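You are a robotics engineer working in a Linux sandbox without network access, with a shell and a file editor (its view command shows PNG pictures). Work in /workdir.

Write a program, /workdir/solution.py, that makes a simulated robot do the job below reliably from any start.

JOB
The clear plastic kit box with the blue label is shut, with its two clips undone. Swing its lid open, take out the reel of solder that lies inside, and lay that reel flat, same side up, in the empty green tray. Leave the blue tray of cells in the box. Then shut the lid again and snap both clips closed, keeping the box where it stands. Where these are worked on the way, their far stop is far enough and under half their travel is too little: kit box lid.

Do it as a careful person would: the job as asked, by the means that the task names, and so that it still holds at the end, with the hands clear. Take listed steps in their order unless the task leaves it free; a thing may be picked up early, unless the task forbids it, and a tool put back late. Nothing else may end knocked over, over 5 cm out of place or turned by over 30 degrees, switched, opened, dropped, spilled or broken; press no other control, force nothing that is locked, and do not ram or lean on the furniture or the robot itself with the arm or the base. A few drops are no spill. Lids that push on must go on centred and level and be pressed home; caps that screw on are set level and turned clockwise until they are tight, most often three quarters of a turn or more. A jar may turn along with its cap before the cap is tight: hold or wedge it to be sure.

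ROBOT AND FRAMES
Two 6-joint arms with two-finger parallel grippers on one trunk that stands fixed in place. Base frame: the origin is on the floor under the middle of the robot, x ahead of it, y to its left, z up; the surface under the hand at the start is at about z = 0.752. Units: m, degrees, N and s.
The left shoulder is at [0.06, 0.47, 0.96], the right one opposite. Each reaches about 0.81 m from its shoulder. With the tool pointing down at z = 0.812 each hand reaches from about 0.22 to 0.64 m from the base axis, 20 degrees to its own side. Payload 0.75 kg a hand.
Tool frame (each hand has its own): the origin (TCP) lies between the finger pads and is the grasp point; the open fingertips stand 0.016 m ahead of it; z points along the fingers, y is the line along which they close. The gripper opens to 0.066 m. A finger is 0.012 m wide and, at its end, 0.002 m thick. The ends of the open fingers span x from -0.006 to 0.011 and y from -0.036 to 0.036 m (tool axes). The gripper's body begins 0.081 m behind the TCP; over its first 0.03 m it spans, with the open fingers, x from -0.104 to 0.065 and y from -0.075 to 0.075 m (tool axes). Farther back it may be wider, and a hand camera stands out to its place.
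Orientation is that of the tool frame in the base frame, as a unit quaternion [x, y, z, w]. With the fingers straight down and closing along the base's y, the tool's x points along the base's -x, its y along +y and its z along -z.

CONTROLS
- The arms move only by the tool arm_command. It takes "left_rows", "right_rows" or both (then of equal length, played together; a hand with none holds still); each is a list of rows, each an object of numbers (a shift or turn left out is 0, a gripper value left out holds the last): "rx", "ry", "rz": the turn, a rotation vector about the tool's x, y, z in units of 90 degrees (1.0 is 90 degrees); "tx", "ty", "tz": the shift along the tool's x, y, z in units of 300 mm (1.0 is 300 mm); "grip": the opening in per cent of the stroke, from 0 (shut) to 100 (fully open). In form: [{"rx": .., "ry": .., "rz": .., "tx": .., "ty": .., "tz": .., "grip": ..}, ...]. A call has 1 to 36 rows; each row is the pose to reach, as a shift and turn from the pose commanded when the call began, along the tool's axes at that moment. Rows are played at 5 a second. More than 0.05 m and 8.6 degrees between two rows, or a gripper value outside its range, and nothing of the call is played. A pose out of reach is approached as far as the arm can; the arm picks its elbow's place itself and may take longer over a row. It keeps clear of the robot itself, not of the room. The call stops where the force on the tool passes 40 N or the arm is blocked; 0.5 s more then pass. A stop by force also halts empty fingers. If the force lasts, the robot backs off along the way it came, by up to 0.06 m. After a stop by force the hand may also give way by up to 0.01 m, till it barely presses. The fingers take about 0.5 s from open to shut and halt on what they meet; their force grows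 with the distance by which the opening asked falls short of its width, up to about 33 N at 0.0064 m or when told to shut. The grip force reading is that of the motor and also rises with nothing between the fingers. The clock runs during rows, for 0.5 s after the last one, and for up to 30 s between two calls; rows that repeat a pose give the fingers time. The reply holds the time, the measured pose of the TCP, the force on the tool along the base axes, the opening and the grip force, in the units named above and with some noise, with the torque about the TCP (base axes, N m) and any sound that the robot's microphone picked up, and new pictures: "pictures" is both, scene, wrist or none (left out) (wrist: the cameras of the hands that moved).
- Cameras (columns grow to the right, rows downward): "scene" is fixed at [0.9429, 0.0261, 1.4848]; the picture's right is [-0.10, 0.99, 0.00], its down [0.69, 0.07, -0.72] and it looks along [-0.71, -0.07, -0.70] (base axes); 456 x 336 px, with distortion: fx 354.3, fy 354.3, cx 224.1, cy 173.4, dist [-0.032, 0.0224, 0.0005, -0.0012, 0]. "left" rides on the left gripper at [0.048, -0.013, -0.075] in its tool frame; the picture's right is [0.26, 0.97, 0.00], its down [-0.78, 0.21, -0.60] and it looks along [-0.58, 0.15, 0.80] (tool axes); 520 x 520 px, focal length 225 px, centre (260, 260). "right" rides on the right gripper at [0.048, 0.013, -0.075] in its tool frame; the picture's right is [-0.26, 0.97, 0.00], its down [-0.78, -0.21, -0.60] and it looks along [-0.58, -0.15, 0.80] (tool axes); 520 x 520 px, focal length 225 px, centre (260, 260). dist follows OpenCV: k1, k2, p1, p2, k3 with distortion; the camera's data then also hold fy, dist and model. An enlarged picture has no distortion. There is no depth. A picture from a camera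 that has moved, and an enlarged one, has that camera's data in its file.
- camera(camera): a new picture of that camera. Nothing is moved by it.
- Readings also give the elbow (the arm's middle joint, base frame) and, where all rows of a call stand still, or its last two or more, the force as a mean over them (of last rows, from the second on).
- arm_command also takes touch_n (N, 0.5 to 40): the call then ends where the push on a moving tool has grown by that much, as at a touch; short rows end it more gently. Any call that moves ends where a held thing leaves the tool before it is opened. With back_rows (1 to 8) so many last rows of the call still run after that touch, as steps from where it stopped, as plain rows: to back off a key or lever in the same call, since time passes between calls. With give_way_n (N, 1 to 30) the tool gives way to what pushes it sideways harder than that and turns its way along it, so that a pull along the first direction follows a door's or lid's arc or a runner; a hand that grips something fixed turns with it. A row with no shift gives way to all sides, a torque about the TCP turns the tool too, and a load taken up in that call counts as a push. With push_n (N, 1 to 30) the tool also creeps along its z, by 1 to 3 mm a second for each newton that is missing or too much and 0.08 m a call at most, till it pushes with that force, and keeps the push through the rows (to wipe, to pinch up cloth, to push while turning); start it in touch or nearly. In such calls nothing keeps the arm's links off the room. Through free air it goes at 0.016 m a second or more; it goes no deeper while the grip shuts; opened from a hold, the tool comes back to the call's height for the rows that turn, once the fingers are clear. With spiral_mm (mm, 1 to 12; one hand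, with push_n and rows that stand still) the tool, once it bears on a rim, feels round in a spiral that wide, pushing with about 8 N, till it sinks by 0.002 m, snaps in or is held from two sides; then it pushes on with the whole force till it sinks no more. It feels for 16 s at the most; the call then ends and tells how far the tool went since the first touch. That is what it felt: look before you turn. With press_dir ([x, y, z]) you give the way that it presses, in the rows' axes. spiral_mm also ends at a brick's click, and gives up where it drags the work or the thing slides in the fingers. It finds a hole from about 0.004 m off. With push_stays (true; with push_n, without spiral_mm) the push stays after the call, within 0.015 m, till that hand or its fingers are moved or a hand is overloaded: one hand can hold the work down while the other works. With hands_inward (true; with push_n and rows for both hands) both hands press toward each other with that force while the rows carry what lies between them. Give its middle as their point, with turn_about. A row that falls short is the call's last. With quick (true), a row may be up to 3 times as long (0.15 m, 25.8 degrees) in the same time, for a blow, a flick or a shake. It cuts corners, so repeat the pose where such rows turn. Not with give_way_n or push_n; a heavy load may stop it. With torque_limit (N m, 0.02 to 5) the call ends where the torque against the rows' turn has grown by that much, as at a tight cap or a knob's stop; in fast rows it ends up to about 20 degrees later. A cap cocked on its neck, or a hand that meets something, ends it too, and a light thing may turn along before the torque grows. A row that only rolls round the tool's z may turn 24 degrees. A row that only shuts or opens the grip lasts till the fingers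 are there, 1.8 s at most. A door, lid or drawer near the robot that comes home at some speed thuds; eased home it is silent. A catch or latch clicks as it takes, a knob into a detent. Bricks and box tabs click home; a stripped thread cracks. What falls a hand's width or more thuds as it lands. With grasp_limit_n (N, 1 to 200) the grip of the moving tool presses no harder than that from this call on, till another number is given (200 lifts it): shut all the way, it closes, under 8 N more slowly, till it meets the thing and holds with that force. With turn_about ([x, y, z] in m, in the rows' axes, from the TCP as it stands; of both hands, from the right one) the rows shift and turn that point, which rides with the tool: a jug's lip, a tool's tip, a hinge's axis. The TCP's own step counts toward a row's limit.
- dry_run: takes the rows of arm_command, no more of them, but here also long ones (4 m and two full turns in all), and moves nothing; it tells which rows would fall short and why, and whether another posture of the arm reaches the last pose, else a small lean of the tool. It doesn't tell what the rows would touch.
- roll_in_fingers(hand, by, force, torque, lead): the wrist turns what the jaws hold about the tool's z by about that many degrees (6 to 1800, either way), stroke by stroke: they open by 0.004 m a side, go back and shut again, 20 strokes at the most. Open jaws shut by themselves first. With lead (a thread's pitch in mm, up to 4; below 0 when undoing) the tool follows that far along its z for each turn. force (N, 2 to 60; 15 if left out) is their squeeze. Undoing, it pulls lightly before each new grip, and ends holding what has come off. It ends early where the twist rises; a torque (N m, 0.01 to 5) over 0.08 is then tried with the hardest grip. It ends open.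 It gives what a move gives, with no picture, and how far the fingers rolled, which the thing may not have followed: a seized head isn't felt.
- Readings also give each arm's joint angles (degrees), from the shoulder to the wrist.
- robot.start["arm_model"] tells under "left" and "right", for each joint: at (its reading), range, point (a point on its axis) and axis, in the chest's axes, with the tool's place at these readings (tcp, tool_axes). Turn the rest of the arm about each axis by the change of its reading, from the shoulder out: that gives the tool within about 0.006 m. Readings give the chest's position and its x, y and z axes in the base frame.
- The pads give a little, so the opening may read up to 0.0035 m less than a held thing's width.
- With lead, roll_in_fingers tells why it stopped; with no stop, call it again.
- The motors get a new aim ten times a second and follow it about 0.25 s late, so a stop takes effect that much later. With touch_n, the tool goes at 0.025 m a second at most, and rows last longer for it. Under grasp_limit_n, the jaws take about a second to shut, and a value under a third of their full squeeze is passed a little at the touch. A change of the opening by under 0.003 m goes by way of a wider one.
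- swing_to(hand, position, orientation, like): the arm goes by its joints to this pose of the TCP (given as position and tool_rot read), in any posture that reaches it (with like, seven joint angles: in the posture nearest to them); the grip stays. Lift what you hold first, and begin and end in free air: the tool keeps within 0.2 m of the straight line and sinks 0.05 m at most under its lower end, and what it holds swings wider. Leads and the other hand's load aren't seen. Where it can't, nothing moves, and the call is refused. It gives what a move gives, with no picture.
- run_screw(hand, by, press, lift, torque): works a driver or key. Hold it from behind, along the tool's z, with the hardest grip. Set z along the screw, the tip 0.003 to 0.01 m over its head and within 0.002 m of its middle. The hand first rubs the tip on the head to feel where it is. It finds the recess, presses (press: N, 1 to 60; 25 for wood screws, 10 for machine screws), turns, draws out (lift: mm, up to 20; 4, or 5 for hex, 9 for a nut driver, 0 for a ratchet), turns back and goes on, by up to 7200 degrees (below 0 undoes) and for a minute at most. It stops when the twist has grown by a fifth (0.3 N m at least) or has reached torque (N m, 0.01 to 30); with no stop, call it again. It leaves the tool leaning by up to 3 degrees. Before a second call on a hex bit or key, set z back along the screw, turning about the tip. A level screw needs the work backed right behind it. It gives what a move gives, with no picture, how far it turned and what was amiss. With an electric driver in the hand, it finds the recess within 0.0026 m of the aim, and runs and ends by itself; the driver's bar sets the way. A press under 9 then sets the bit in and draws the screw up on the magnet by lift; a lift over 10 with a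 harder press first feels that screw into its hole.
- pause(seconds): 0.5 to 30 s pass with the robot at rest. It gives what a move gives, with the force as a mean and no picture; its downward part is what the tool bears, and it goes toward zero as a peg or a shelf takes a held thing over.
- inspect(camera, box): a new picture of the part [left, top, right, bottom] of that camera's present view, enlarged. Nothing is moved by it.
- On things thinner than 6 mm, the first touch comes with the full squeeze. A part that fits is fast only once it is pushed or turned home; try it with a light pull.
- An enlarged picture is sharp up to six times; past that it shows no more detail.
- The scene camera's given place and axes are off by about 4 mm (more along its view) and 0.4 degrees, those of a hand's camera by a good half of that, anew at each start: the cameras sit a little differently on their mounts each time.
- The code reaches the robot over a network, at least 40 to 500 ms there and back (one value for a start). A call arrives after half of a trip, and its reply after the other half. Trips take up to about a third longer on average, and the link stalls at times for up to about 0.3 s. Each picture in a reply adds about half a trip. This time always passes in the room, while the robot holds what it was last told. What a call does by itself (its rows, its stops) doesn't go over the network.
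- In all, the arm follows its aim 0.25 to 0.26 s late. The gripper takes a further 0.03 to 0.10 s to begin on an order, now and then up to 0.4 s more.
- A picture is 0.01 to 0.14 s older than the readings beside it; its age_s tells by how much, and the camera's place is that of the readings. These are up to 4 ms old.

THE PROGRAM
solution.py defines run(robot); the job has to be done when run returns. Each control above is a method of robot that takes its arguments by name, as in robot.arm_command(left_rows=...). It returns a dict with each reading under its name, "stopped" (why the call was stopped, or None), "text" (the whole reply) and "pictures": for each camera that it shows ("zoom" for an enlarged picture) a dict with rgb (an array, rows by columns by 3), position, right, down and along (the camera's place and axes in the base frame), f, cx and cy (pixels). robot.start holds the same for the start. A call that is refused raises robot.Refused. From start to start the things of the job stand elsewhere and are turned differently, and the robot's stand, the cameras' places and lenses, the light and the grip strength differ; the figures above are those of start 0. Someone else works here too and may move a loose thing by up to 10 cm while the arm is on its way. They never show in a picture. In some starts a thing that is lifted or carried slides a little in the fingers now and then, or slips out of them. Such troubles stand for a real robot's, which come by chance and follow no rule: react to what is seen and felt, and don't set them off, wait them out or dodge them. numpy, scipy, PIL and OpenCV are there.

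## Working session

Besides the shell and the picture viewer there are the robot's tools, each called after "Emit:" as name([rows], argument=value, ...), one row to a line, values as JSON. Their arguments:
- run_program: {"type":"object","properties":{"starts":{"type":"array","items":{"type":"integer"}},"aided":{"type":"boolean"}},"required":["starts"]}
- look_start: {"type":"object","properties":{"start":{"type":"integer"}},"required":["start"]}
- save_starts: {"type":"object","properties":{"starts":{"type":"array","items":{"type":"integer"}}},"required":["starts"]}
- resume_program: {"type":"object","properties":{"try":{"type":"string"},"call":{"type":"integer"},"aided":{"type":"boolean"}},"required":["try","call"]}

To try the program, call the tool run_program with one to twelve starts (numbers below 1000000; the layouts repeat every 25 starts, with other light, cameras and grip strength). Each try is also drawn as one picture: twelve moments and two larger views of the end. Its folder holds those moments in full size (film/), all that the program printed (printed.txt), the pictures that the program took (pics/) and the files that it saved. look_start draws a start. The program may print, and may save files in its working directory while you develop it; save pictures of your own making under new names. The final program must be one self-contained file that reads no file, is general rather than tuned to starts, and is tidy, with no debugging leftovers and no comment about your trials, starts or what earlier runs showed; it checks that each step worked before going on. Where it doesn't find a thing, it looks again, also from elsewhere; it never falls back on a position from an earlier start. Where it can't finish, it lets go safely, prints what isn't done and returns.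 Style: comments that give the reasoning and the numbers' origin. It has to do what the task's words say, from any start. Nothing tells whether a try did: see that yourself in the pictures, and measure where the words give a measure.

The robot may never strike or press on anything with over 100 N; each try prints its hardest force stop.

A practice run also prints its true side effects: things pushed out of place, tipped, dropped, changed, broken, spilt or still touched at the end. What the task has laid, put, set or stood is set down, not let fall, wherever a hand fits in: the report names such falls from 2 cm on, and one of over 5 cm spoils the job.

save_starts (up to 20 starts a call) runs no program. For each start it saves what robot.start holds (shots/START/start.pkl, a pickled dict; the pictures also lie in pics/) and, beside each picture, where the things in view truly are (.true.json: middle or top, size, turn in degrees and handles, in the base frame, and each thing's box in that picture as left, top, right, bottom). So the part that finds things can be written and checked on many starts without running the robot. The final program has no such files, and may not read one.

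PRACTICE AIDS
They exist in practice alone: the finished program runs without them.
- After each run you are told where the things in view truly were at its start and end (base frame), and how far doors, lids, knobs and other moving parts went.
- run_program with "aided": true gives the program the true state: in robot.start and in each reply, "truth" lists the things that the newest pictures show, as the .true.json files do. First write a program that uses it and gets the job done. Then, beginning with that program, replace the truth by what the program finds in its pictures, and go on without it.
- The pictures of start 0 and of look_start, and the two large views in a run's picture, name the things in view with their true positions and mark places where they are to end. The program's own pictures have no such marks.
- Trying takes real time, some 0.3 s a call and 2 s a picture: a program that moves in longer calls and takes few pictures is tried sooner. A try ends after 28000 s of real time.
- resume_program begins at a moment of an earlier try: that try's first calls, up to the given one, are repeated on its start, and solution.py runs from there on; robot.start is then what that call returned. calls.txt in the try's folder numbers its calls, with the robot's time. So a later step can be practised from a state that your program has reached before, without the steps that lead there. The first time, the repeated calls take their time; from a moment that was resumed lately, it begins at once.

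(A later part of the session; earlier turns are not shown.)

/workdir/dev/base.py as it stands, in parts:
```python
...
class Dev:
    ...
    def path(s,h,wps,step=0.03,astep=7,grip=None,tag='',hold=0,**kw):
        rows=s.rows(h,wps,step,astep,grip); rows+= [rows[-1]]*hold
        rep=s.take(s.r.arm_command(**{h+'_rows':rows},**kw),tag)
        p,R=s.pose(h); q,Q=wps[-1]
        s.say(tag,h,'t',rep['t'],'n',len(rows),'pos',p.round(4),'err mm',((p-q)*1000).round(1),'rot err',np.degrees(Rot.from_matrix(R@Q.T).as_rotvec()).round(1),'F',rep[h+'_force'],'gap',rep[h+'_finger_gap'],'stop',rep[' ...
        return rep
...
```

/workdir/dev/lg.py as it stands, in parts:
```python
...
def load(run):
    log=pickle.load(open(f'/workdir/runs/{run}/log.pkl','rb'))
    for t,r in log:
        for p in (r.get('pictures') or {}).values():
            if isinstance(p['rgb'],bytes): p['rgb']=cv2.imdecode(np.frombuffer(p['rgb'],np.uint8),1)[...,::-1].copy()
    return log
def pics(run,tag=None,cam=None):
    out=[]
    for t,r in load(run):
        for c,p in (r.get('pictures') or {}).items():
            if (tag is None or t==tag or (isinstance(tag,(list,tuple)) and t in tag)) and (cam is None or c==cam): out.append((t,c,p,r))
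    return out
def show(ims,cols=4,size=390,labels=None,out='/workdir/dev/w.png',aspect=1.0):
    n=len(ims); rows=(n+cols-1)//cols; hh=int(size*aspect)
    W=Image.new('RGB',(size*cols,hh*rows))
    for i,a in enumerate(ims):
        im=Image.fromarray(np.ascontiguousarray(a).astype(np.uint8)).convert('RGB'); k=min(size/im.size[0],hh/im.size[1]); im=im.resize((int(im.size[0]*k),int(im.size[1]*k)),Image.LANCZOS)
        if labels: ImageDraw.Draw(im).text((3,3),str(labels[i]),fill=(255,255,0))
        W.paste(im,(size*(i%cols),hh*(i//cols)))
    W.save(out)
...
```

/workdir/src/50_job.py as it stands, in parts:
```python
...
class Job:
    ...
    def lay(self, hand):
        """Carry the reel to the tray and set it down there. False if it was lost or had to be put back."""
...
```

View /workdir/start0/pics/000_scene.png

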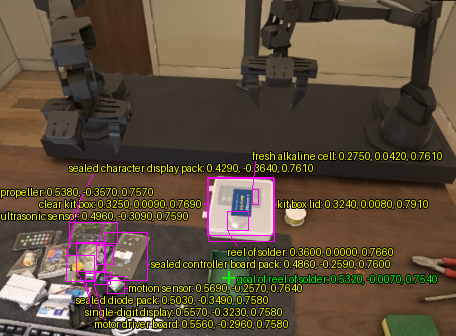

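View /workdir/runs/013_start17/film.png

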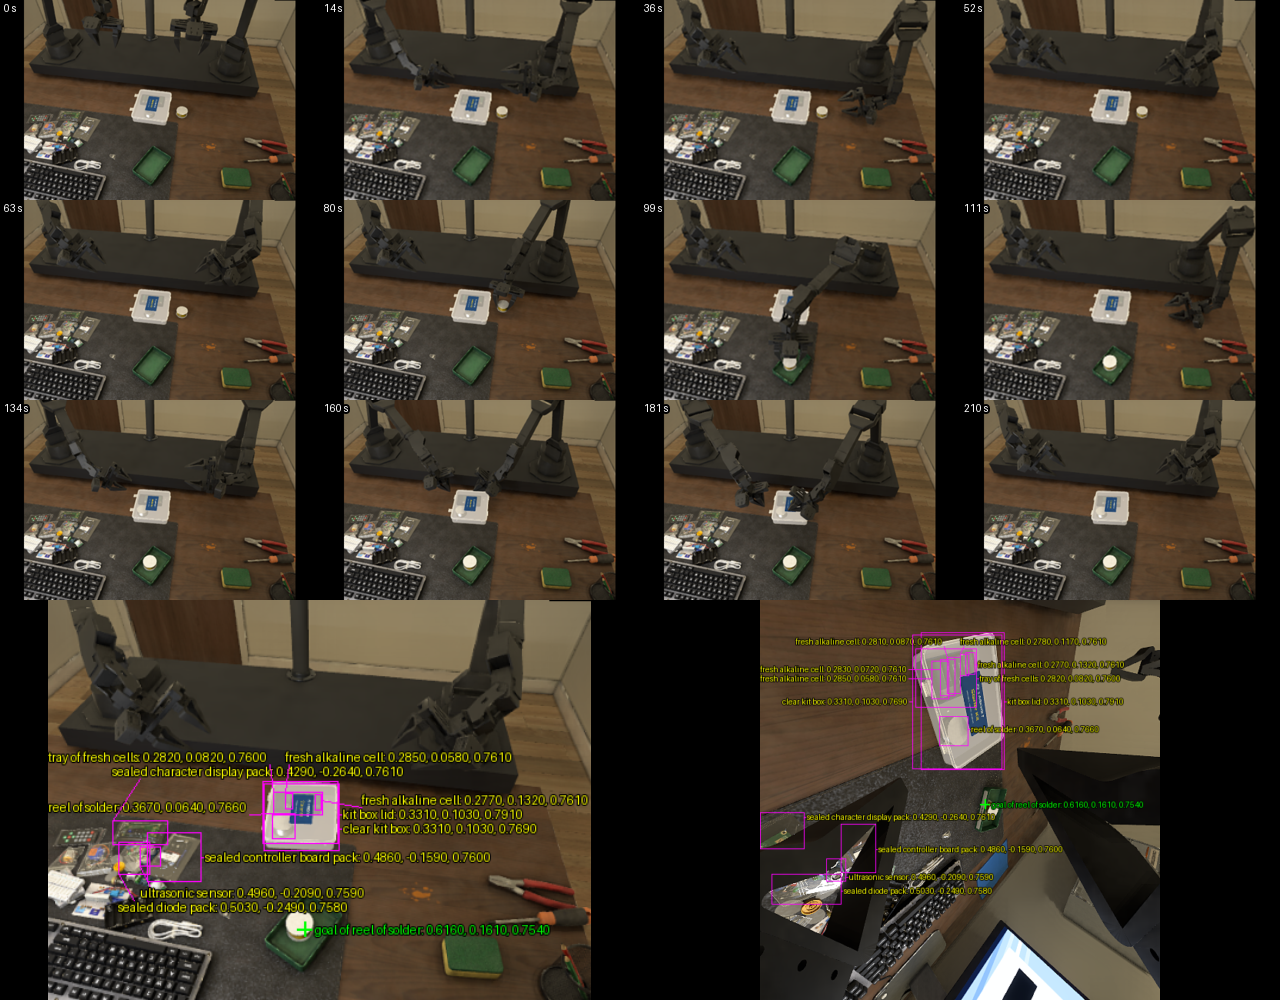

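```bash
cd /workdir; python - <<'E'
import sys; sys.path.insert(0,'dev')
from lg import *
for run in ('013_start3','013_start17'):
  for t,r in load(run):
    if '_call' in r and 34<r['_call'][0]<49:
        n,name,kw=r['_call']
        h='left' if 'left_rows' in kw else 'right'
        print(n,t,name,r.get('t'),h,r.get(h+'_position'),r.get(h+'_force'),r.get('heard'), [ (x['name'],x.get('now')) for x in (r.get('truth') or []) if 'lid' in x['name'] or 'clip' in x['name']])
E
cat runs/011_start0/solution.py | tail -90
```

```text
35 g/open_lid/reach_clip/sight/g/register/look pause 44.3 right [0.3393, -0.1567, 0.815] [5.0, 3.3, 5.7] None [('kit box lid', -0.0), ('right kit box clip', 80.0), ('left kit box clip', 80.0)]
36 g/open_lid/reach_clip/sight/g/register/look/look inspect None right None None None [('kit box lid', -0.0), ('right kit box clip', 80.0), ('left kit box clip', 80.0)]
37 g/open_lid/reach_clip/settle/move arm_command 46.0 right [0.3393, -0.1591, 0.8115] [3.9, 3.3, 4.1] None [('kit box lid', -0.0), ('right kit box clip', 80.0), ('left kit box clip', 80.0)]
38 g/open_lid/move arm_command 48.8 right [0.3375, -0.1377, 0.8332] [9.6, 5.7, -13.3] None [('kit box lid', 5.0), ('right kit box clip', 80.0), ('left kit box clip', 80.0)]
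39 g/open_lid/sweep/move arm_command 53.9 right [0.3402, 0.0526, 0.9879] [-9.3, -13.2, 3.7] None [('kit box lid', 99.9), ('right kit box clip', 80.0), ('left kit box clip', 80.0)]
40 g/open_lid/move arm_command 55.4 right [0.3393, -0.0343, 0.9791] [9.8, 10.7, -5.4] None [('kit box lid', 69.2), ('right kit box clip', 80.0), ('left kit box clip', 80.0)]
41 g/open_lid/park/move arm_command 58.0 right [0.3846, -0.2661, 0.9791] [0.1, 1.5, -9.6] thud [('kit box lid', -0.0), ('right kit box clip', 79.6), ('left kit box clip', 79.6)]
42 g/open_lid/sweep/move arm_command 62.1 left [0.383, 0.1981, 0.8352] [-8.6, 4.0, 6.3] None [('kit box lid', -0.0), ('right kit box clip', 79.6), ('left kit box clip', 79.6)]
43 g/open_lid/sweep/move arm_command 64.5 left [0.3808, 0.1959, 0.8045] [-7.1, 3.7, 7.8] None [('kit box lid', -0.0), ('right kit box clip', 79.6), ('left kit box clip', 79.6)]
44 g/open_lid/move arm_command 66.7 left [0.379, 0.2358, 0.8061] [8.5, -2.4, -11.8] None [('kit box lid', -0.0), ('right kit box clip', 79.6), ('left kit box clip', 79.6)]
45 g/open_lid/move arm_command 68.4 left [0.3839, 0.2583, 0.9063] [0.1, -0.6, -9.0] None [('kit box lid', -0.0), ('right kit box clip', 79.6), ('left kit box clip', 79.6)]
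46 g/open_lid/look pause 69.7 right [0.3862, -0.2676, 0.9829] [5.5, 2.0, -6.2] None [('kit box lid', -0.0), ('right kit box clip', 79.6), ('left kit box clip', 79.6)]
47 g/open_lid/look/look inspect None right None None None [('kit box lid', -0.0), ('right kit box clip', 79.6), ('left kit box clip', 79.6)]
48 g/open_lid/park/move arm_command 71.9 left [0.3808, 0.1798, 0.9844] [2.9, 0.4, -7.8] None [('kit box lid', -0.0), ('right kit box clip', 79.6), ('left kit box clip', 79.6)]
35 move_reel/look_for_reel/find_reel/look pause 48.9 right [0.3317, -0.1182, 0.9833] [5.7, 4.4, -2.6] None [('kit box lid', -0.0), ('right kit box clip', 79.7), ('left kit box clip', 79.7)]
36 move_reel/look_for_reel/find_reel/look/look inspect None right None None None [('kit box lid', -0.0), ('right kit box clip', 79.7), ('left kit box clip', 79.7)]
37 move_reel/look_for_reel/park/move arm_command 52.1 left [0.3271, 0.3133, 0.9788] [-11.7, -1.3, -3.2] None [('kit box lid', -0.0), ('right kit box clip', 79.7), ('left kit box clip', 79.7)]
38 move_reel/look_for_reel/search/<lambda>/find_reel/look inspect None right None None None [('kit box lid', -0.0), ('right kit box clip', 79.7), ('left kit box clip', 79.7)]
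39 move_reel/g/pick/move arm_command 55.0 left [0.3052, 0.2497, 0.8897] [-7.6, 9.5, -0.3] None [('kit box lid', -0.0), ('right kit box clip', 79.7), ('left kit box clip', 79.7)]
40 move_reel/g/pick/find_reel/look pause 56.1 right [0.3317, -0.1182, 0.9841] [4.5, 4.1, -3.7] None [('kit box lid', -0.0), ('right kit box clip', 79.7), ('left kit box clip', 79.7)]
41 move_reel/g/pick/find_reel/look/look inspect None right None None None [('kit box lid', -0.0), ('right kit box clip', 79.7), ('left kit box clip', 79.7)]
42 move_reel/g/pick/move arm_command 57.8 left [0.3354, 0.2597, 0.8134] [2.2, -4.3, 6.5] None [('kit box lid', -0.0), ('right kit box clip', 79.7), ('left kit box clip', 79.7)]
43 move_reel/g/pick/find_reel/look pause 58.9 right [0.332, -0.1182, 0.9842] [4.4, 3.2, -2.7] None [('kit box lid', -0.0), ('right kit box clip', 79.7), ('left kit box clip', 79.7)]
44 move_reel/g/pick/find_reel/look/look inspect None right None None None [('kit box lid', -0.0), ('right kit box clip', 79.7), ('left kit box clip', 79.7)]
45 move_reel/g/state camera None right None None None [('kit box lid', -0.0), ('right kit box clip', 79.7), ('left kit box clip', 79.7)]
46 move_reel/move arm_command 60.8 left [0.3363, 0.2588, 0.843] [-2.8, 1.6, -10.7] None [('kit box lid', -0.0), ('right kit box clip', 79.7), ('left kit box clip', 79.7)]
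47 move_reel/park/move arm_command 63.2 left [0.3229, 0.3139, 0.9768] [-12.6, -0.2, -3.5] None [('kit box lid', -0.0), ('right kit box clip', 79.7), ('left kit box clip', 79.7)]
48 move_reel/search/<lambda>/find/look camera None right None None None [('kit box lid', -0.0), ('right kit box clip', 79.7), ('left kit box clip', 79.7)]
    R.move(tip(R,[-0.047,-0.125,0.05],65))
    R.settle(*tip(R,[-0.047,-0.108,-0.019],65)); sight(R)
    R.settle(*tip(R,[-0.047,-0.108,-0.019],65))
    L.move(arc(L,0,0.152,130,80),arc(L,0,0.152,108,85))
    R.move(tip(R,[-0.047,-0.087,-0.019],65),arc(R,-0.047,0.169,4,68),step=0.006)
    R.move(*[arc(R,-0.047,0.168,a,l) for a,l in((13,80),(25,85),(35,85),(45,85),(55,85),(65,85),(75,85),(85,85),(100,85))],step=0.015); robot.state(100)
    robot.tag='lid105'; L.look(); R.look(); robot.tag=''
    R.move(arc(R,-0.047,0.168,70,85),away[R])
    L.move(*[arc(L,0,0.152,a,l) for a,l in((120,85),(130,85),(140,85),(150,85),(160,80),(170,75),(178,70))],step=0.015)
    L.move(arc(L,0,0.152,184,65),arc(L,0,0.152,189,65),arc(L,0,0.19,187,65),step=0.006); robot.state('L out')
    robot.tag='lid180'; L.look(); robot.tag=''
    L.move(arc(L,0,0.21,160,60),away[L])
    H.shift,H.twist=pick
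    reel=np.array(robot.truth['reel of solder']['centre'])
    robot.tag='reel'
    H.move((reel+[-0.02,0,0.14],A)); H.look()
    ring=reel+np.array([[1,0,0],[-1,0,0],[0,1,0],[0,-1,0]])*0.03
    for dz in(0.09,0.045):
        H.move((reel+[0,0,dz],A)); H.look(); H.look(at=ring)
    sc=View(robot.start['pictures']['scene']); enlarge(robot,'scene',sc,ring)
    robot.tag='grip'
    g=reel+[0,0,0.010]-A[:,0]*0.004+A[:,2]*0.002
    H.settle(g+[0,0,0.025],A); H.move((g,A),step=0.006); H.look()
    H.set_gap(0); H.look(); robot.state('grip')
    H.move((g+[0,0,0.06],A),step=0.01); H.look(); robot.state('lift')
    robot.tag='tray'
    B=aim(bearing(tray-H.shoulder),lean); d=B[:,2]*[1,1,0]; d/=np.linalg.norm(d)
    put=tray+[0,0,0.023]-B[:,0]*0.004+B[:,2]*0.002
    H.move((put+[0,0,0.10]-d*0.03,B)); H.look(); robot.state('over')
    H.move((put+[0,0,0.06]-d*0.01,B)); H.look()
    H.move((put+[0,0,0.03],B),step=0.01); H.look()
    H.move((put-[0,0,0.002],B),step=0.005); H.look(); robot.state('down')
    H.set_gap(0.062); H.move((put+[0,0,0.07]-d*0.01,B),step=0.01); H.look(); robot.state('left')
    enlarge(robot,'scene',sc,ring-reel+tray)
    robot.tag=''
    H.move((box.at([0.08,H.side*0.08,0.16]),A),away[H],grip=0.066); H.shift,H.twist=fix[H]
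    L.move(arc(L,0,0.21,160,60),arc(L,0,0.19,187,65)); L.move(arc(L,0,0.152,189,65),step=0.006)
    R.move(arc(R,-0.047,0.168,70,85))
    L.move(*[arc(L,0,0.152,a,l) for a,l in((184,65),(178,70),(170,75),(160,80),(150,85),(140,85),(130,85),(120,85),(110,85),(100,85),(88,85),(74,85))],step=0.015); robot.state(74)
    L.move(arc(L,0,0.17,110,80))
    R.move(*[arc(R,-0.047,0.168,a,85) for a in(65,55,45,35,25)],arc(R,-0.047,0.168,13,80),step=0.015)
    R.move(arc(R,-0.047,0.17,4,68),tip(R,[-0.047,-0.089,-0.019],65),tip(R,[-0.047,-0.11,-0.019],65),step=0.005); robot.state('shut'); sight(R)
    R.move(tip(R,[-0.047,-0.11,0.015],50),step=0.01); sight(R)
    L.move(tip(L,[0,0.11,0.06],45)); sight(L)
    A=sideways(-45); L.move((box.at([0,0.0,0.02])-A[:,2]*0.015,A),grip=0); L.move((box.at([0,0.0,-0.009])-A[:,2]*0.015,A),step=0.005,pressing=True)
    for x in(-0.047,0.047):
        robot.tag='clip'
        R.settle(*tip(R,[x,-0.093,0.008],50),pictures='wrist')
        for P in([-0.093,-0.008],[-0.092,-0.012],[-0.088,-0.013],[-0.085,-0.013],[-0.082,-0.013]):
            R.move(tip(R,[x]+P,50),step=0.003); robot.state(P)
        R.move(tip(R,[x,-0.105,-0.008],50),tip(R,[x,-0.105,0.012],50),step=0.01,pictures='wrist'); robot.state('off')
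    L.move((L.place+[0,0.02,0.06],A),step=0.01); robot.state('end'); sight(R)

# ======== development wrapper
import pickle, traceback
def note(*a):
    print(*[np.round(x,4) if isinstance(x,(np.ndarray,float)) else x for x in a],file=open('notes.txt','a'))
class Rec:
    def __init__(s,robot):
        s._r=robot; s.start=robot.start; s.Refused=robot.Refused; s.log=[('start',robot.start)]; s.truth={}; s.tag=''; s.n=0; s._t(robot.start)
    def _t(s,rep):
        for t in (rep.get('truth') or []): s.truth[t['name']]=t
    def __getattr__(s,name):
        f=getattr(s._r,name)
        def g(**kw):
            rep=f(**kw); s._t(rep); s.n+=1
            import sys
            fr=sys._getframe(1); names=[]
            while fr and fr.f_code.co_name not in('run','_run'): names.append(fr.f_code.co_name); fr=fr.f_back
            tag=s.tag or '/'.join(names[::-1])
            rep=dict(rep); rep['_call']=(s.n,name,kw); s.log.append((tag,rep))
            if name=='arm_command':
                for h in('left','right'):
                    if h+'_rows' in kw: note('  #%d'%s.n,tag,h[0],'t',rep['t'],'n',len(kw[h+'_rows']),rep[h+'_position'],'F',rep[h+'_force'],'gap',rep[h+'_finger_gap'],'q',np.round(rep[h+'_joint angles']).astype(int)[[3,4,5,6]],rep['stopped'] or '',[(k,v) for k,v in rep.items() if not k.startswith(('left_','right_','chest','_')) and 'allow' not in k and k not in('stopped','text','t','truth','pictures')] or '')
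            return rep
        return g
    def state(s,msg=''):
        s.camera(camera='scene'); T=s.truth
        note(msg,'lid',T['kit box lid']['now'],'clips',[T[k]['now'] for k in sorted(T) if 'clip' in k],'box',T['clear kit box']['centre'],T['clear kit box']['yaw'],'reel',T['reel of solder']['centre'],T['reel of solder']['tilt'])
_run=run
def run(robot):
    r=Rec(robot)
    try: _run(r)
    except Exception:
        note(traceback.format_exc()); raise
    finally:
        def pack(rep):
            rep=dict(rep); rep['pictures']={c:dict(p,rgb=cv2.imencode('.jpg',np.ascontiguousarray(np.asarray(p['rgb'],np.uint8)[...,::-1]),[1,98,cv2.IMWRITE_JPEG_SAMPLING_FACTOR,cv2.IMWRITE_JPEG_SAMPLING_FACTOR_444])[1].tobytes()) for c,p in (rep.get('pictures') or {}).items()}
            return rep
        pickle.dump([(t,pack(x)) for t,x in r.log],open('log.pkl','wb'))
```

```bash
cd /workdir; python - <<'E'
import sys; sys.path.insert(0,'dev')
from lg import *
ims=[];lab=[]
for run in ('011_start0','011_start1'):
    for t,c,p,r in pics(run,['lid180','lid105']):
        ims.append(p['rgb']); lab.append(f'{run} {t} {c}')
    P=[x for x in pics(run,'reel')]
    for t,c,p,r in P[:1]+P[-1:]:
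        ims.append(p['rgb']); lab.append(f'{run} {t} {c}')
    P=[x for x in pics(run,'tray','scene')]
    ims.append(P[0][2]['rgb']); lab.append('scene')
show(ims,cols=4,size=390,labels=lab)
ims=[];lab=[]
for run in ('013_start3','013_start17','013_start8'):
    for t,c,p,r in pics(run):
        if 'lay' in t and 'register' in t and 'search' not in t or 'lies_in_tray' in t and 'register' in t:
            ims.append(p['rgb']); lab.append(f'{run} {r["_call"][0]}')
show(ims[:12],cols=4,size=390,labels=lab,out='dev/m0.png')
E
```

```text
(no output)
```

View /workdir/dev/w.png

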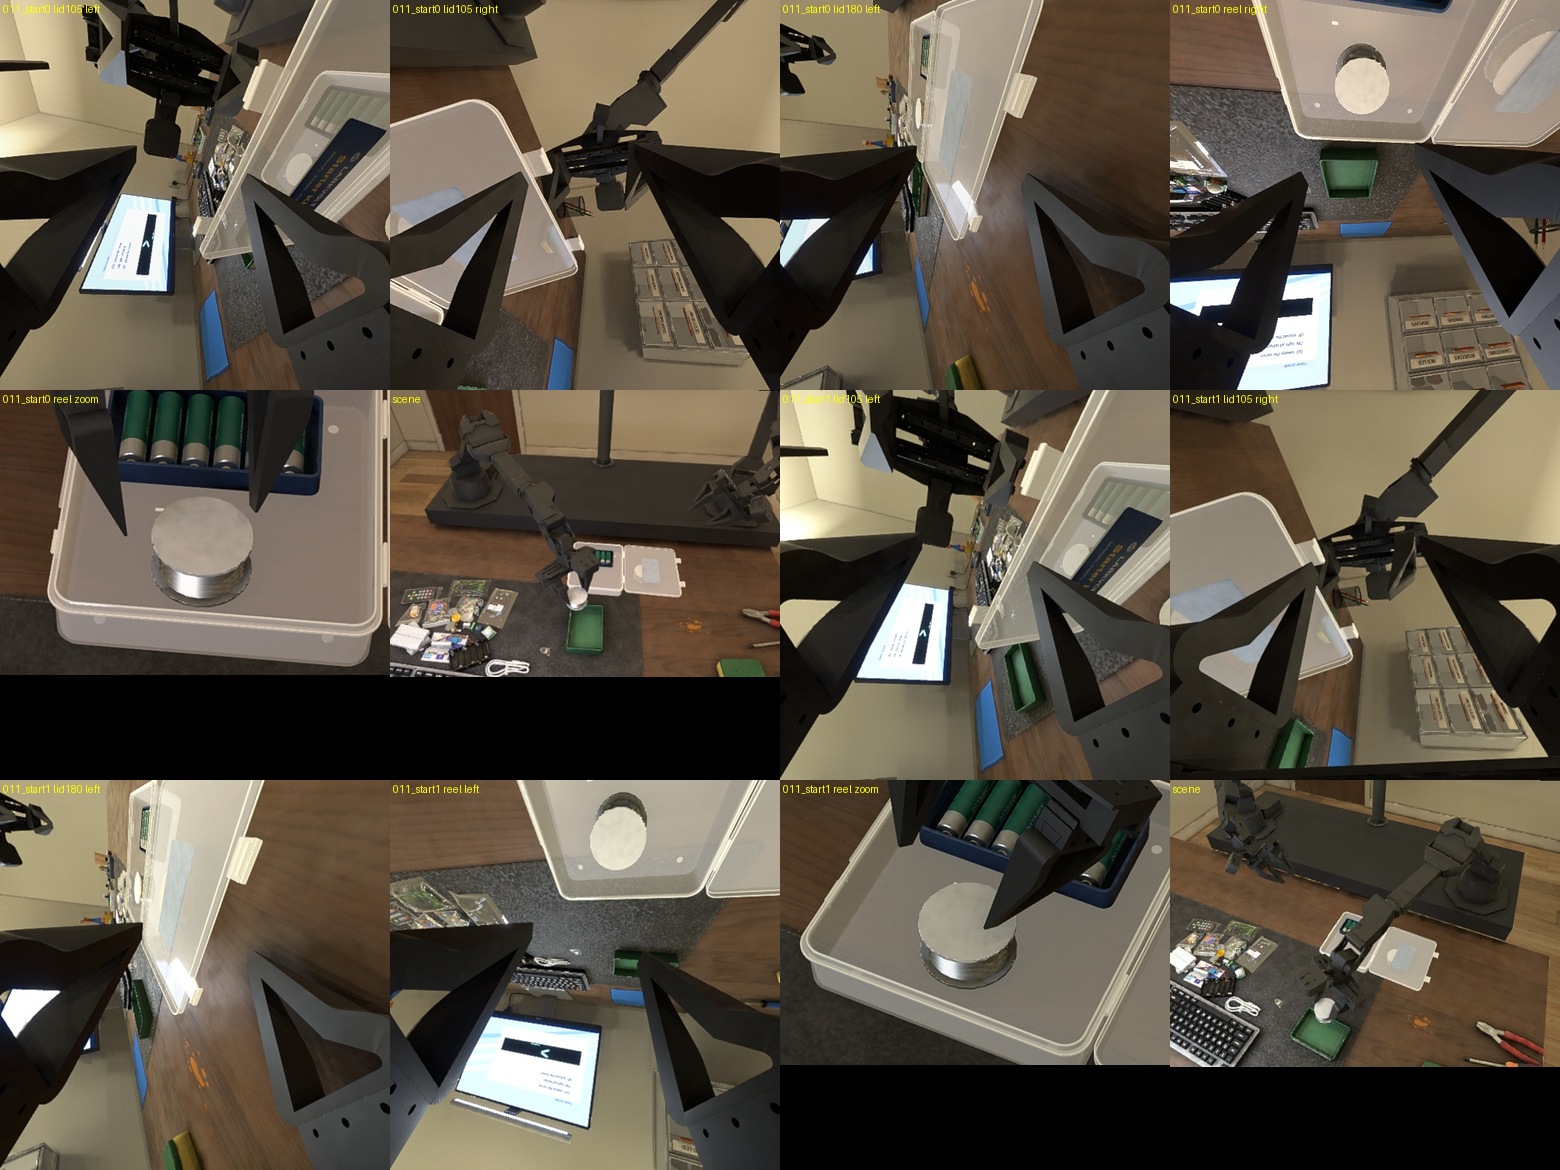

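View /workdir/dev/m0.png

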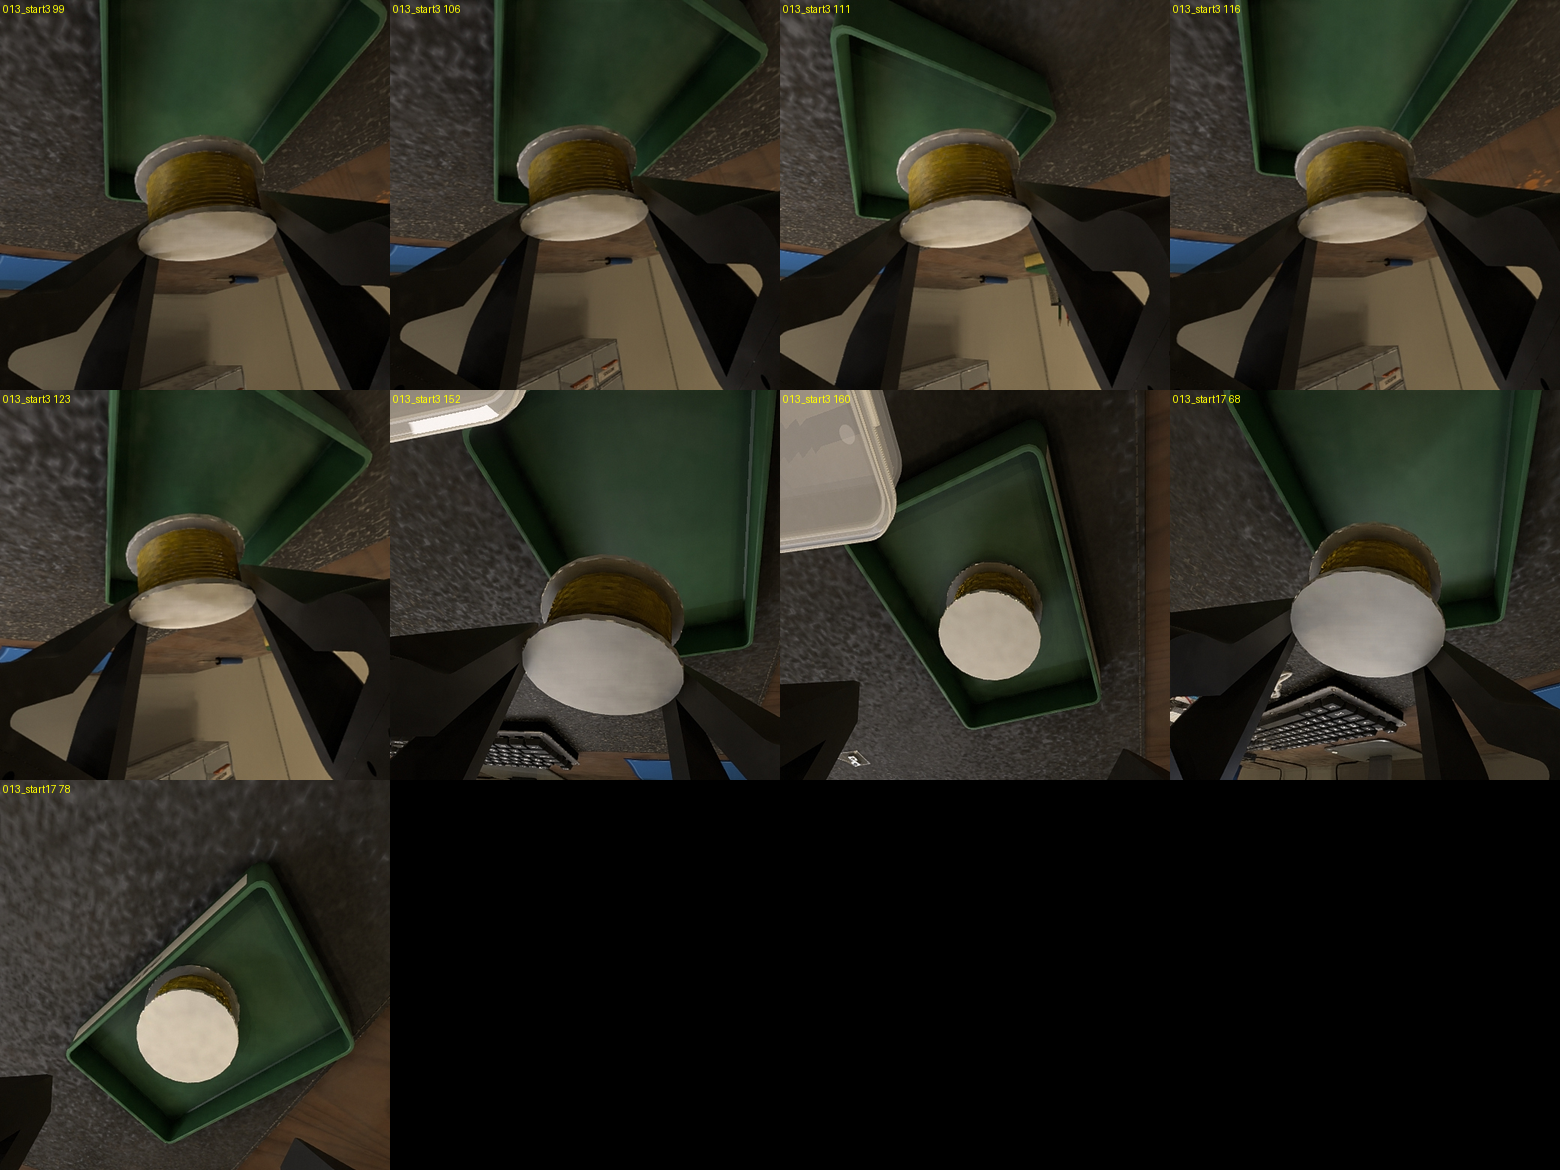

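```bash
cd /workdir; python - <<'E'
import sys; sys.path.insert(0,'dev')
from lg import *
ims=[];lab=[]
for t,c,p,r in pics('013_start17'):
    if 'snap' in t or 'shut_lid' in t:
        ims.append(p['rgb']); lab.append(f'{r["_call"][0]} {t[-40:]}')
show(ims[:8],cols=4,size=390,labels=lab)
L=pickle.load(open('dev/lay.pkl','rb'))
print(type(L), L[0] if isinstance(L,list) else list(L.items())[0])
E
ls shots | head -30; grep -E "snap" runs/013_start17/notes.txt | sed "s/\[('stops so far.*//" | cut -c1-170 | head -60
```

```text
<class 'list'> ([0.325, 0.009], [0.532, -0.007], -178.0, [-0.0002, 0.0002, 0.9602], [0.06, -0.47, 0.0])
0
1
10
11
12
13
14
15
16
17
18
19
2
20
21
22
23
24
3
4
5
6
7
8
9
  #96 snap_clips/sight/move l t 136.7 n 8 [0.326, 0.1909, 0.8643] F [-11.6, 7.7, 2.7] gap 0.0 q [129  71  44 -33]  
  #99 snap_clips/look_at_clips/move r t 140.8 n 10 [0.3089, 0.0382, 0.9154] F [-10.7, -21.2, -2.4] gap 0.0661 q [58  6 74 59]  
  #102 snap_clips/g/snap/move l t 143.8 n 5 [0.2525, 0.1102, 0.8203] F [3.6, -1.7, 4.2] gap 0.0 q [133 104  28 -48]  
  #103 snap_clips/g/snap/move l t 145.8 n 7 [0.2607, 0.0974, 0.8056] F [-9.1, 10.0, 26.8] gap 0.0 q [132 116  32 -61]  
  #104 snap_clips/g/snap/sight/move r t 147.2 n 4 [0.3259, -0.0019, 0.8526] F [11.0, 16.2, -5.1] gap 0.0 q [87 21 44 40]  
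  #107 snap_clips/g/snap/settle/move r t 150.3 n 5 [0.2909, 0.0021, 0.8199] F [3.1, 3.7, 5.1] gap 0.0 q [94 24 35 37]  
  #108 snap_clips/g/snap/settle/move r t 151.3 n 2 [0.2879, -0.001, 0.8151] F [9.7, 15.5, -5.1] gap 0.0 q [95 26 34 35]  
  #109 snap_clips/g/snap/settle/move r t 152.3 n 2 [0.2901, -0.0029, 0.8156] F [-2.6, -1.8, -8.0] gap 0.0 q [95 25 34 36]  
  #110 snap_clips/g/snap/move r t 154.8 n 9 [0.2886, 0.0013, 0.7929] F [-5.6, -7.4, 9.4] gap 0.0 q [95 28 31 33]  
  #111 snap_clips/g/snap/move r t 156.2 n 4 [0.2896, 0.0025, 0.7926] F [-11.4, -21.3, 12.1] gap 0.0 q [94 27 31 34]  [('heard', 'click'), ('stops so far', '1, the hardest
  #112 snap_clips/g/snap/move r t 158.3 n 7 [0.2905, -0.0165, 0.8304] F [-0.9, -0.5, -9.2] gap 0.0 q [98 25 35 35]  
  #113 snap_clips/g/snap/move l t 159.6 n 3 [0.2554, 0.1072, 0.8257] F [7.8, -9.4, -9.4] gap 0.0 q [133 105  29 -49]  
> 113 snap -> True
  #115 snap_clips/g/snap/move l t 161.6 n 6 [0.3792, 0.1112, 0.8194] F [-11.9, 5.5, 3.1] gap 0.0 q [112  76  37 -29]  
  #116 snap_clips/g/snap/move l t 163.6 n 7 [0.3888, 0.1018, 0.8048] F [-9.4, 9.3, 20.4] gap 0.0 q [110  82  36 -35]  
  #117 snap_clips/g/snap/sight/move r t 164.9 n 3 [0.3231, -0.0046, 0.8545] F [-10.4, -14.4, 0.8] gap 0.0 q [89 22 42 37]  
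  #120 snap_clips/g/snap/settle/move r t 168.2 n 6 [0.3837, -0.0008, 0.8172] F [-12.9, -14.0, 2.4] gap 0.0 q [77 25 46 30]  
  #121 snap_clips/g/snap/settle/move r t 169.2 n 2 [0.3866, -0.0016, 0.8172] F [-9.0, -9.8, 3.0] gap 0.0 q [76 24 46 30]  
  #122 snap_clips/g/snap/settle/move r t 170.2 n 2 [0.3842, -0.0058, 0.8118] F [14.7, 15.3, -5.0] gap 0.0 q [77 24 46 30]  
  #123 snap_clips/g/snap/move r t 172.5 n 8 [0.3834, -0.0031, 0.7843] F [-7.5, -9.7, 5.7] gap 0.0 q [77 26 43 28]  
  #124 snap_clips/g/snap/move r t 173.7 n 3 [0.3842, -0.0022, 0.7828] F [-17.9, -22.8, 3.8] gap 0.0 q [76 25 43 29]  
  #125 snap_clips/g/snap/move r t 174.9 n 3 [0.3851, -0.0011, 0.7796] F [-18.6, -24.4, 3.1] gap 0.0 q [76 25 44 29]  
  #126 snap_clips/g/snap/move r t 176.4 n 4 [0.3857, 0.0, 0.7785] F [-18.9, -27.8, 1.5] gap 0.0 q [75 24 44 30]  
  #127 snap_clips/g/snap/move r t 177.8 n 4 [0.3897, 0.0032, 0.7831] F [-16.5, -27.5, 3.4] gap 0.0 q [74 24 45 30]  
  #128 snap_clips/g/snap/move r t 179.9 n 7 [0.3887, -0.0157, 0.8306] F [7.6, 7.8, -7.9] gap 0.0 q [79 24 46 29]  
  #129 snap_clips/g/snap/move l t 181.1 n 3 [0.3831, 0.1071, 0.8235] F [10.9, -9.4, -8.8] gap 0.0 q [110  74  37 -27]  
> 129 snap -> False
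  #131 snap_clips/g/snap/move l t 182.3 n 2 [0.3808, 0.1099, 0.8204] F [4.0, -2.6, 4.8] gap 0.0 q [112  76  37 -29]  
  #132 snap_clips/g/snap/move l t 184.4 n 7 [0.389, 0.1028, 0.8048] F [-10.1, 8.9, 20.6] gap 0.0 q [110  82  36 -36]  
  #133 snap_clips/g/snap/sight/move r t 185.8 n 4 [0.3261, -0.0083, 0.852] F [11.4, 16.4, -4.6] gap 0.0 q [89 22 43 36]  
  #136 snap_clips/g/snap/settle/move r t 189.3 n 7 [0.3921, 0.0011, 0.8209] F [-13.9, -15.4, 1.9] gap 0.0 q [73 25 49 28]  
  #137 snap_clips/g/snap/settle/move r t 190.3 n 2 [0.3932, 0.0004, 0.8162] F [3.0, 4.1, 5.5] gap 0.0 q [74 25 48 28]  
  #138 snap_clips/g/snap/settle/move r t 191.4 n 2 [0.3914, -0.0032, 0.81] F [16.7, 16.5, -6.1] gap 0.0 q [75 25 47 28]  
  #139 snap_clips/g/snap/move r t 193.6 n 8 [0.3934, 0.0036, 0.7904] F [-13.7, -15.2, 5.0] gap 0.0 q [73 26 46 26]  
  #140 snap_clips/g/snap/move r t 194.8 n 3 [0.3945, 0.0044, 0.7889] F [1.1, -0.4, 4.6] gap 0.0 q [73 26 45 26]  
  #141 snap_clips/g/snap/move r t 196.1 n 3 [0.3955, 0.0062, 0.7876] F [-14.2, -18.0, 3.3] gap 0.0 q [72 25 46 28]  
  #142 snap_clips/g/snap/move r t 197.3 n 3 [0.3949, 0.0108, 0.788] F [-11.4, -16.4, 4.0] gap 0.0 q [71 25 46 28]  [('heard', 'click'), ('stops so far', '1, the hardest a
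  #143 snap_clips/g/snap/move r t 199.5 n 8 [0.3967, -0.0143, 0.8303] F [-1.6, -2.2, -9.5] gap 0.0 q [76 25 49 27]  
  #144 snap_clips/g/snap/move l t 200.8 n 3 [0.3805, 0.1087, 0.8248] F [11.0, -8.6, -7.3] gap 0.0 q [111  74  37 -27]  
> 144 snap -> True
  #146 snap_clips/park/move l t 203.6 n 10 [0.3163, 0.3138, 0.9763] F [12.8, -2.1, -1.6] gap 0.0661 q [132  50  67 -21]  
  #147 snap_clips/look_at_clips/move r t 205.5 n 6 [0.3125, 0.0352, 0.9182] F [-12.2, -22.8, -2.5] gap 0.0659 q [57  7 75 53]  
```

View /workdir/dev/w.png

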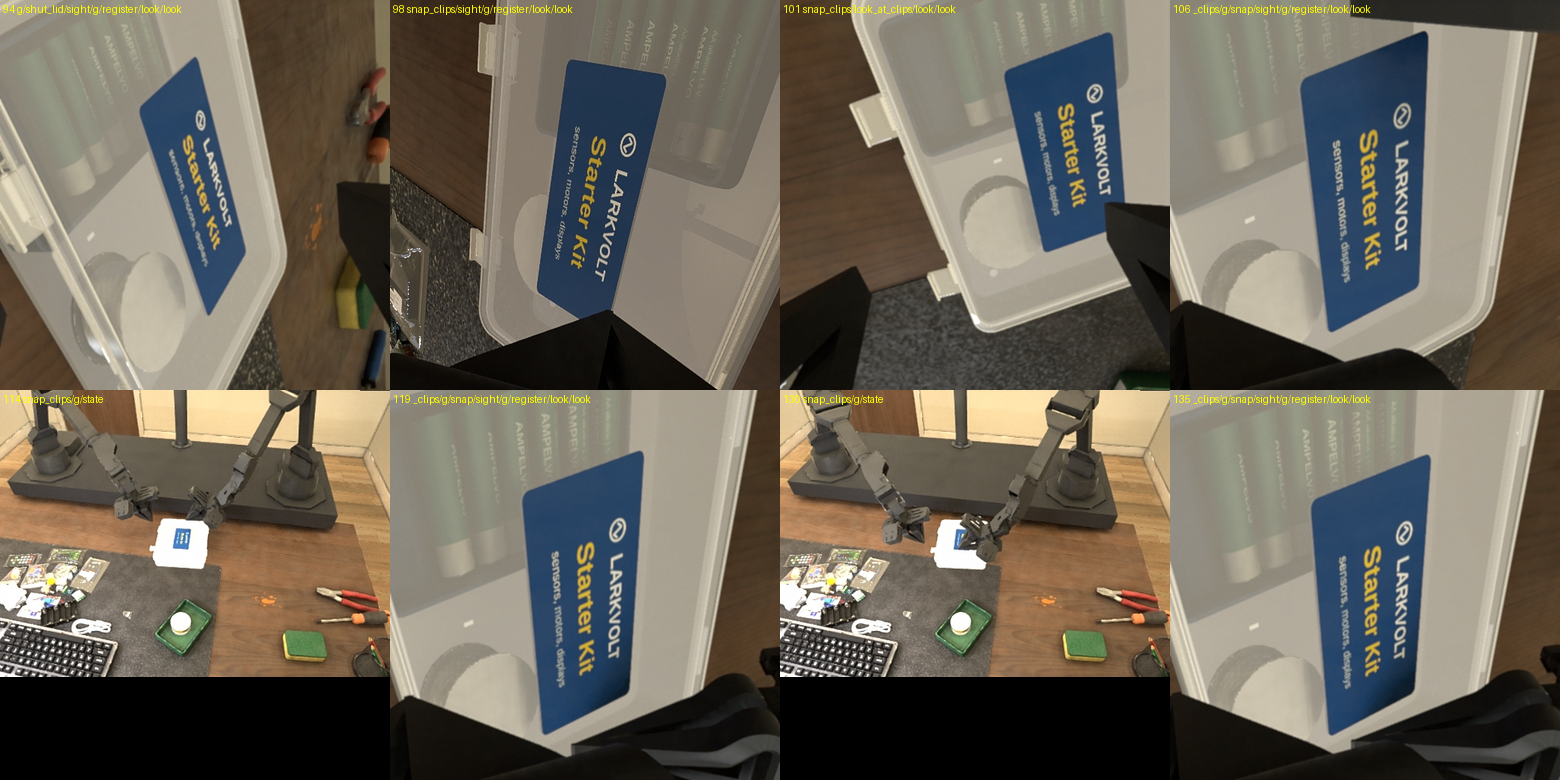

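```bash
cd /workdir; grep '^>' runs/013_start8/notes.txt | head -14 | cut -c1-120; python - <<'E'
import sys; sys.path.insert(0,'dev')
from lg import *
ims=[];lab=[]
for run in('013_start3','013_start8','013_start17'):
  for t,c,p,r in pics(run):
    if 'reach_clip' in t and c=='zoom':
        ims.append(p['rgb']); lab.append(f'{run} {r["_call"][0]} ')
show(ims[:15],cols=5,size=310,labels=lab)
E
```

```text
> 2 register scene -> None
> 3 register scene -> Box [ 0.3248 -0.1137] 0.5
> 10 register l[[  9.5 -25.2   5.4] [ 2.7 -0.4 -0.8]] -> Box [ 0.3248 -0.1137] 0.5
> 13 register r[[  6.4 -15.9   3. ] [-1.7  2.1 -2.2]] -> Box [ 0.3248 -0.1137] 0.5
> 17 register r[[  6.4 -15.9   3. ] [-1.7  2.1 -2.2]] -> None
> 20 register r[[  7.2 -15.5   4.8] [-2.   1.7 -2.2]] -> Box [ 0.3248 -0.1137] 0.5
> 34 open_lid -> None
> 37 register scene -> Tray [ 0.5695 -0.0381] 42.7
> 40 fit_reel -> None
> 40 fit_reel -> None
> 40 fit_reel -> Reel [ 0.3765 -0.2057  0.7782] tilt 0.0
> 43 fit_reel -> None
> 43 fit_reel -> None
> 43 fit_reel -> None
```

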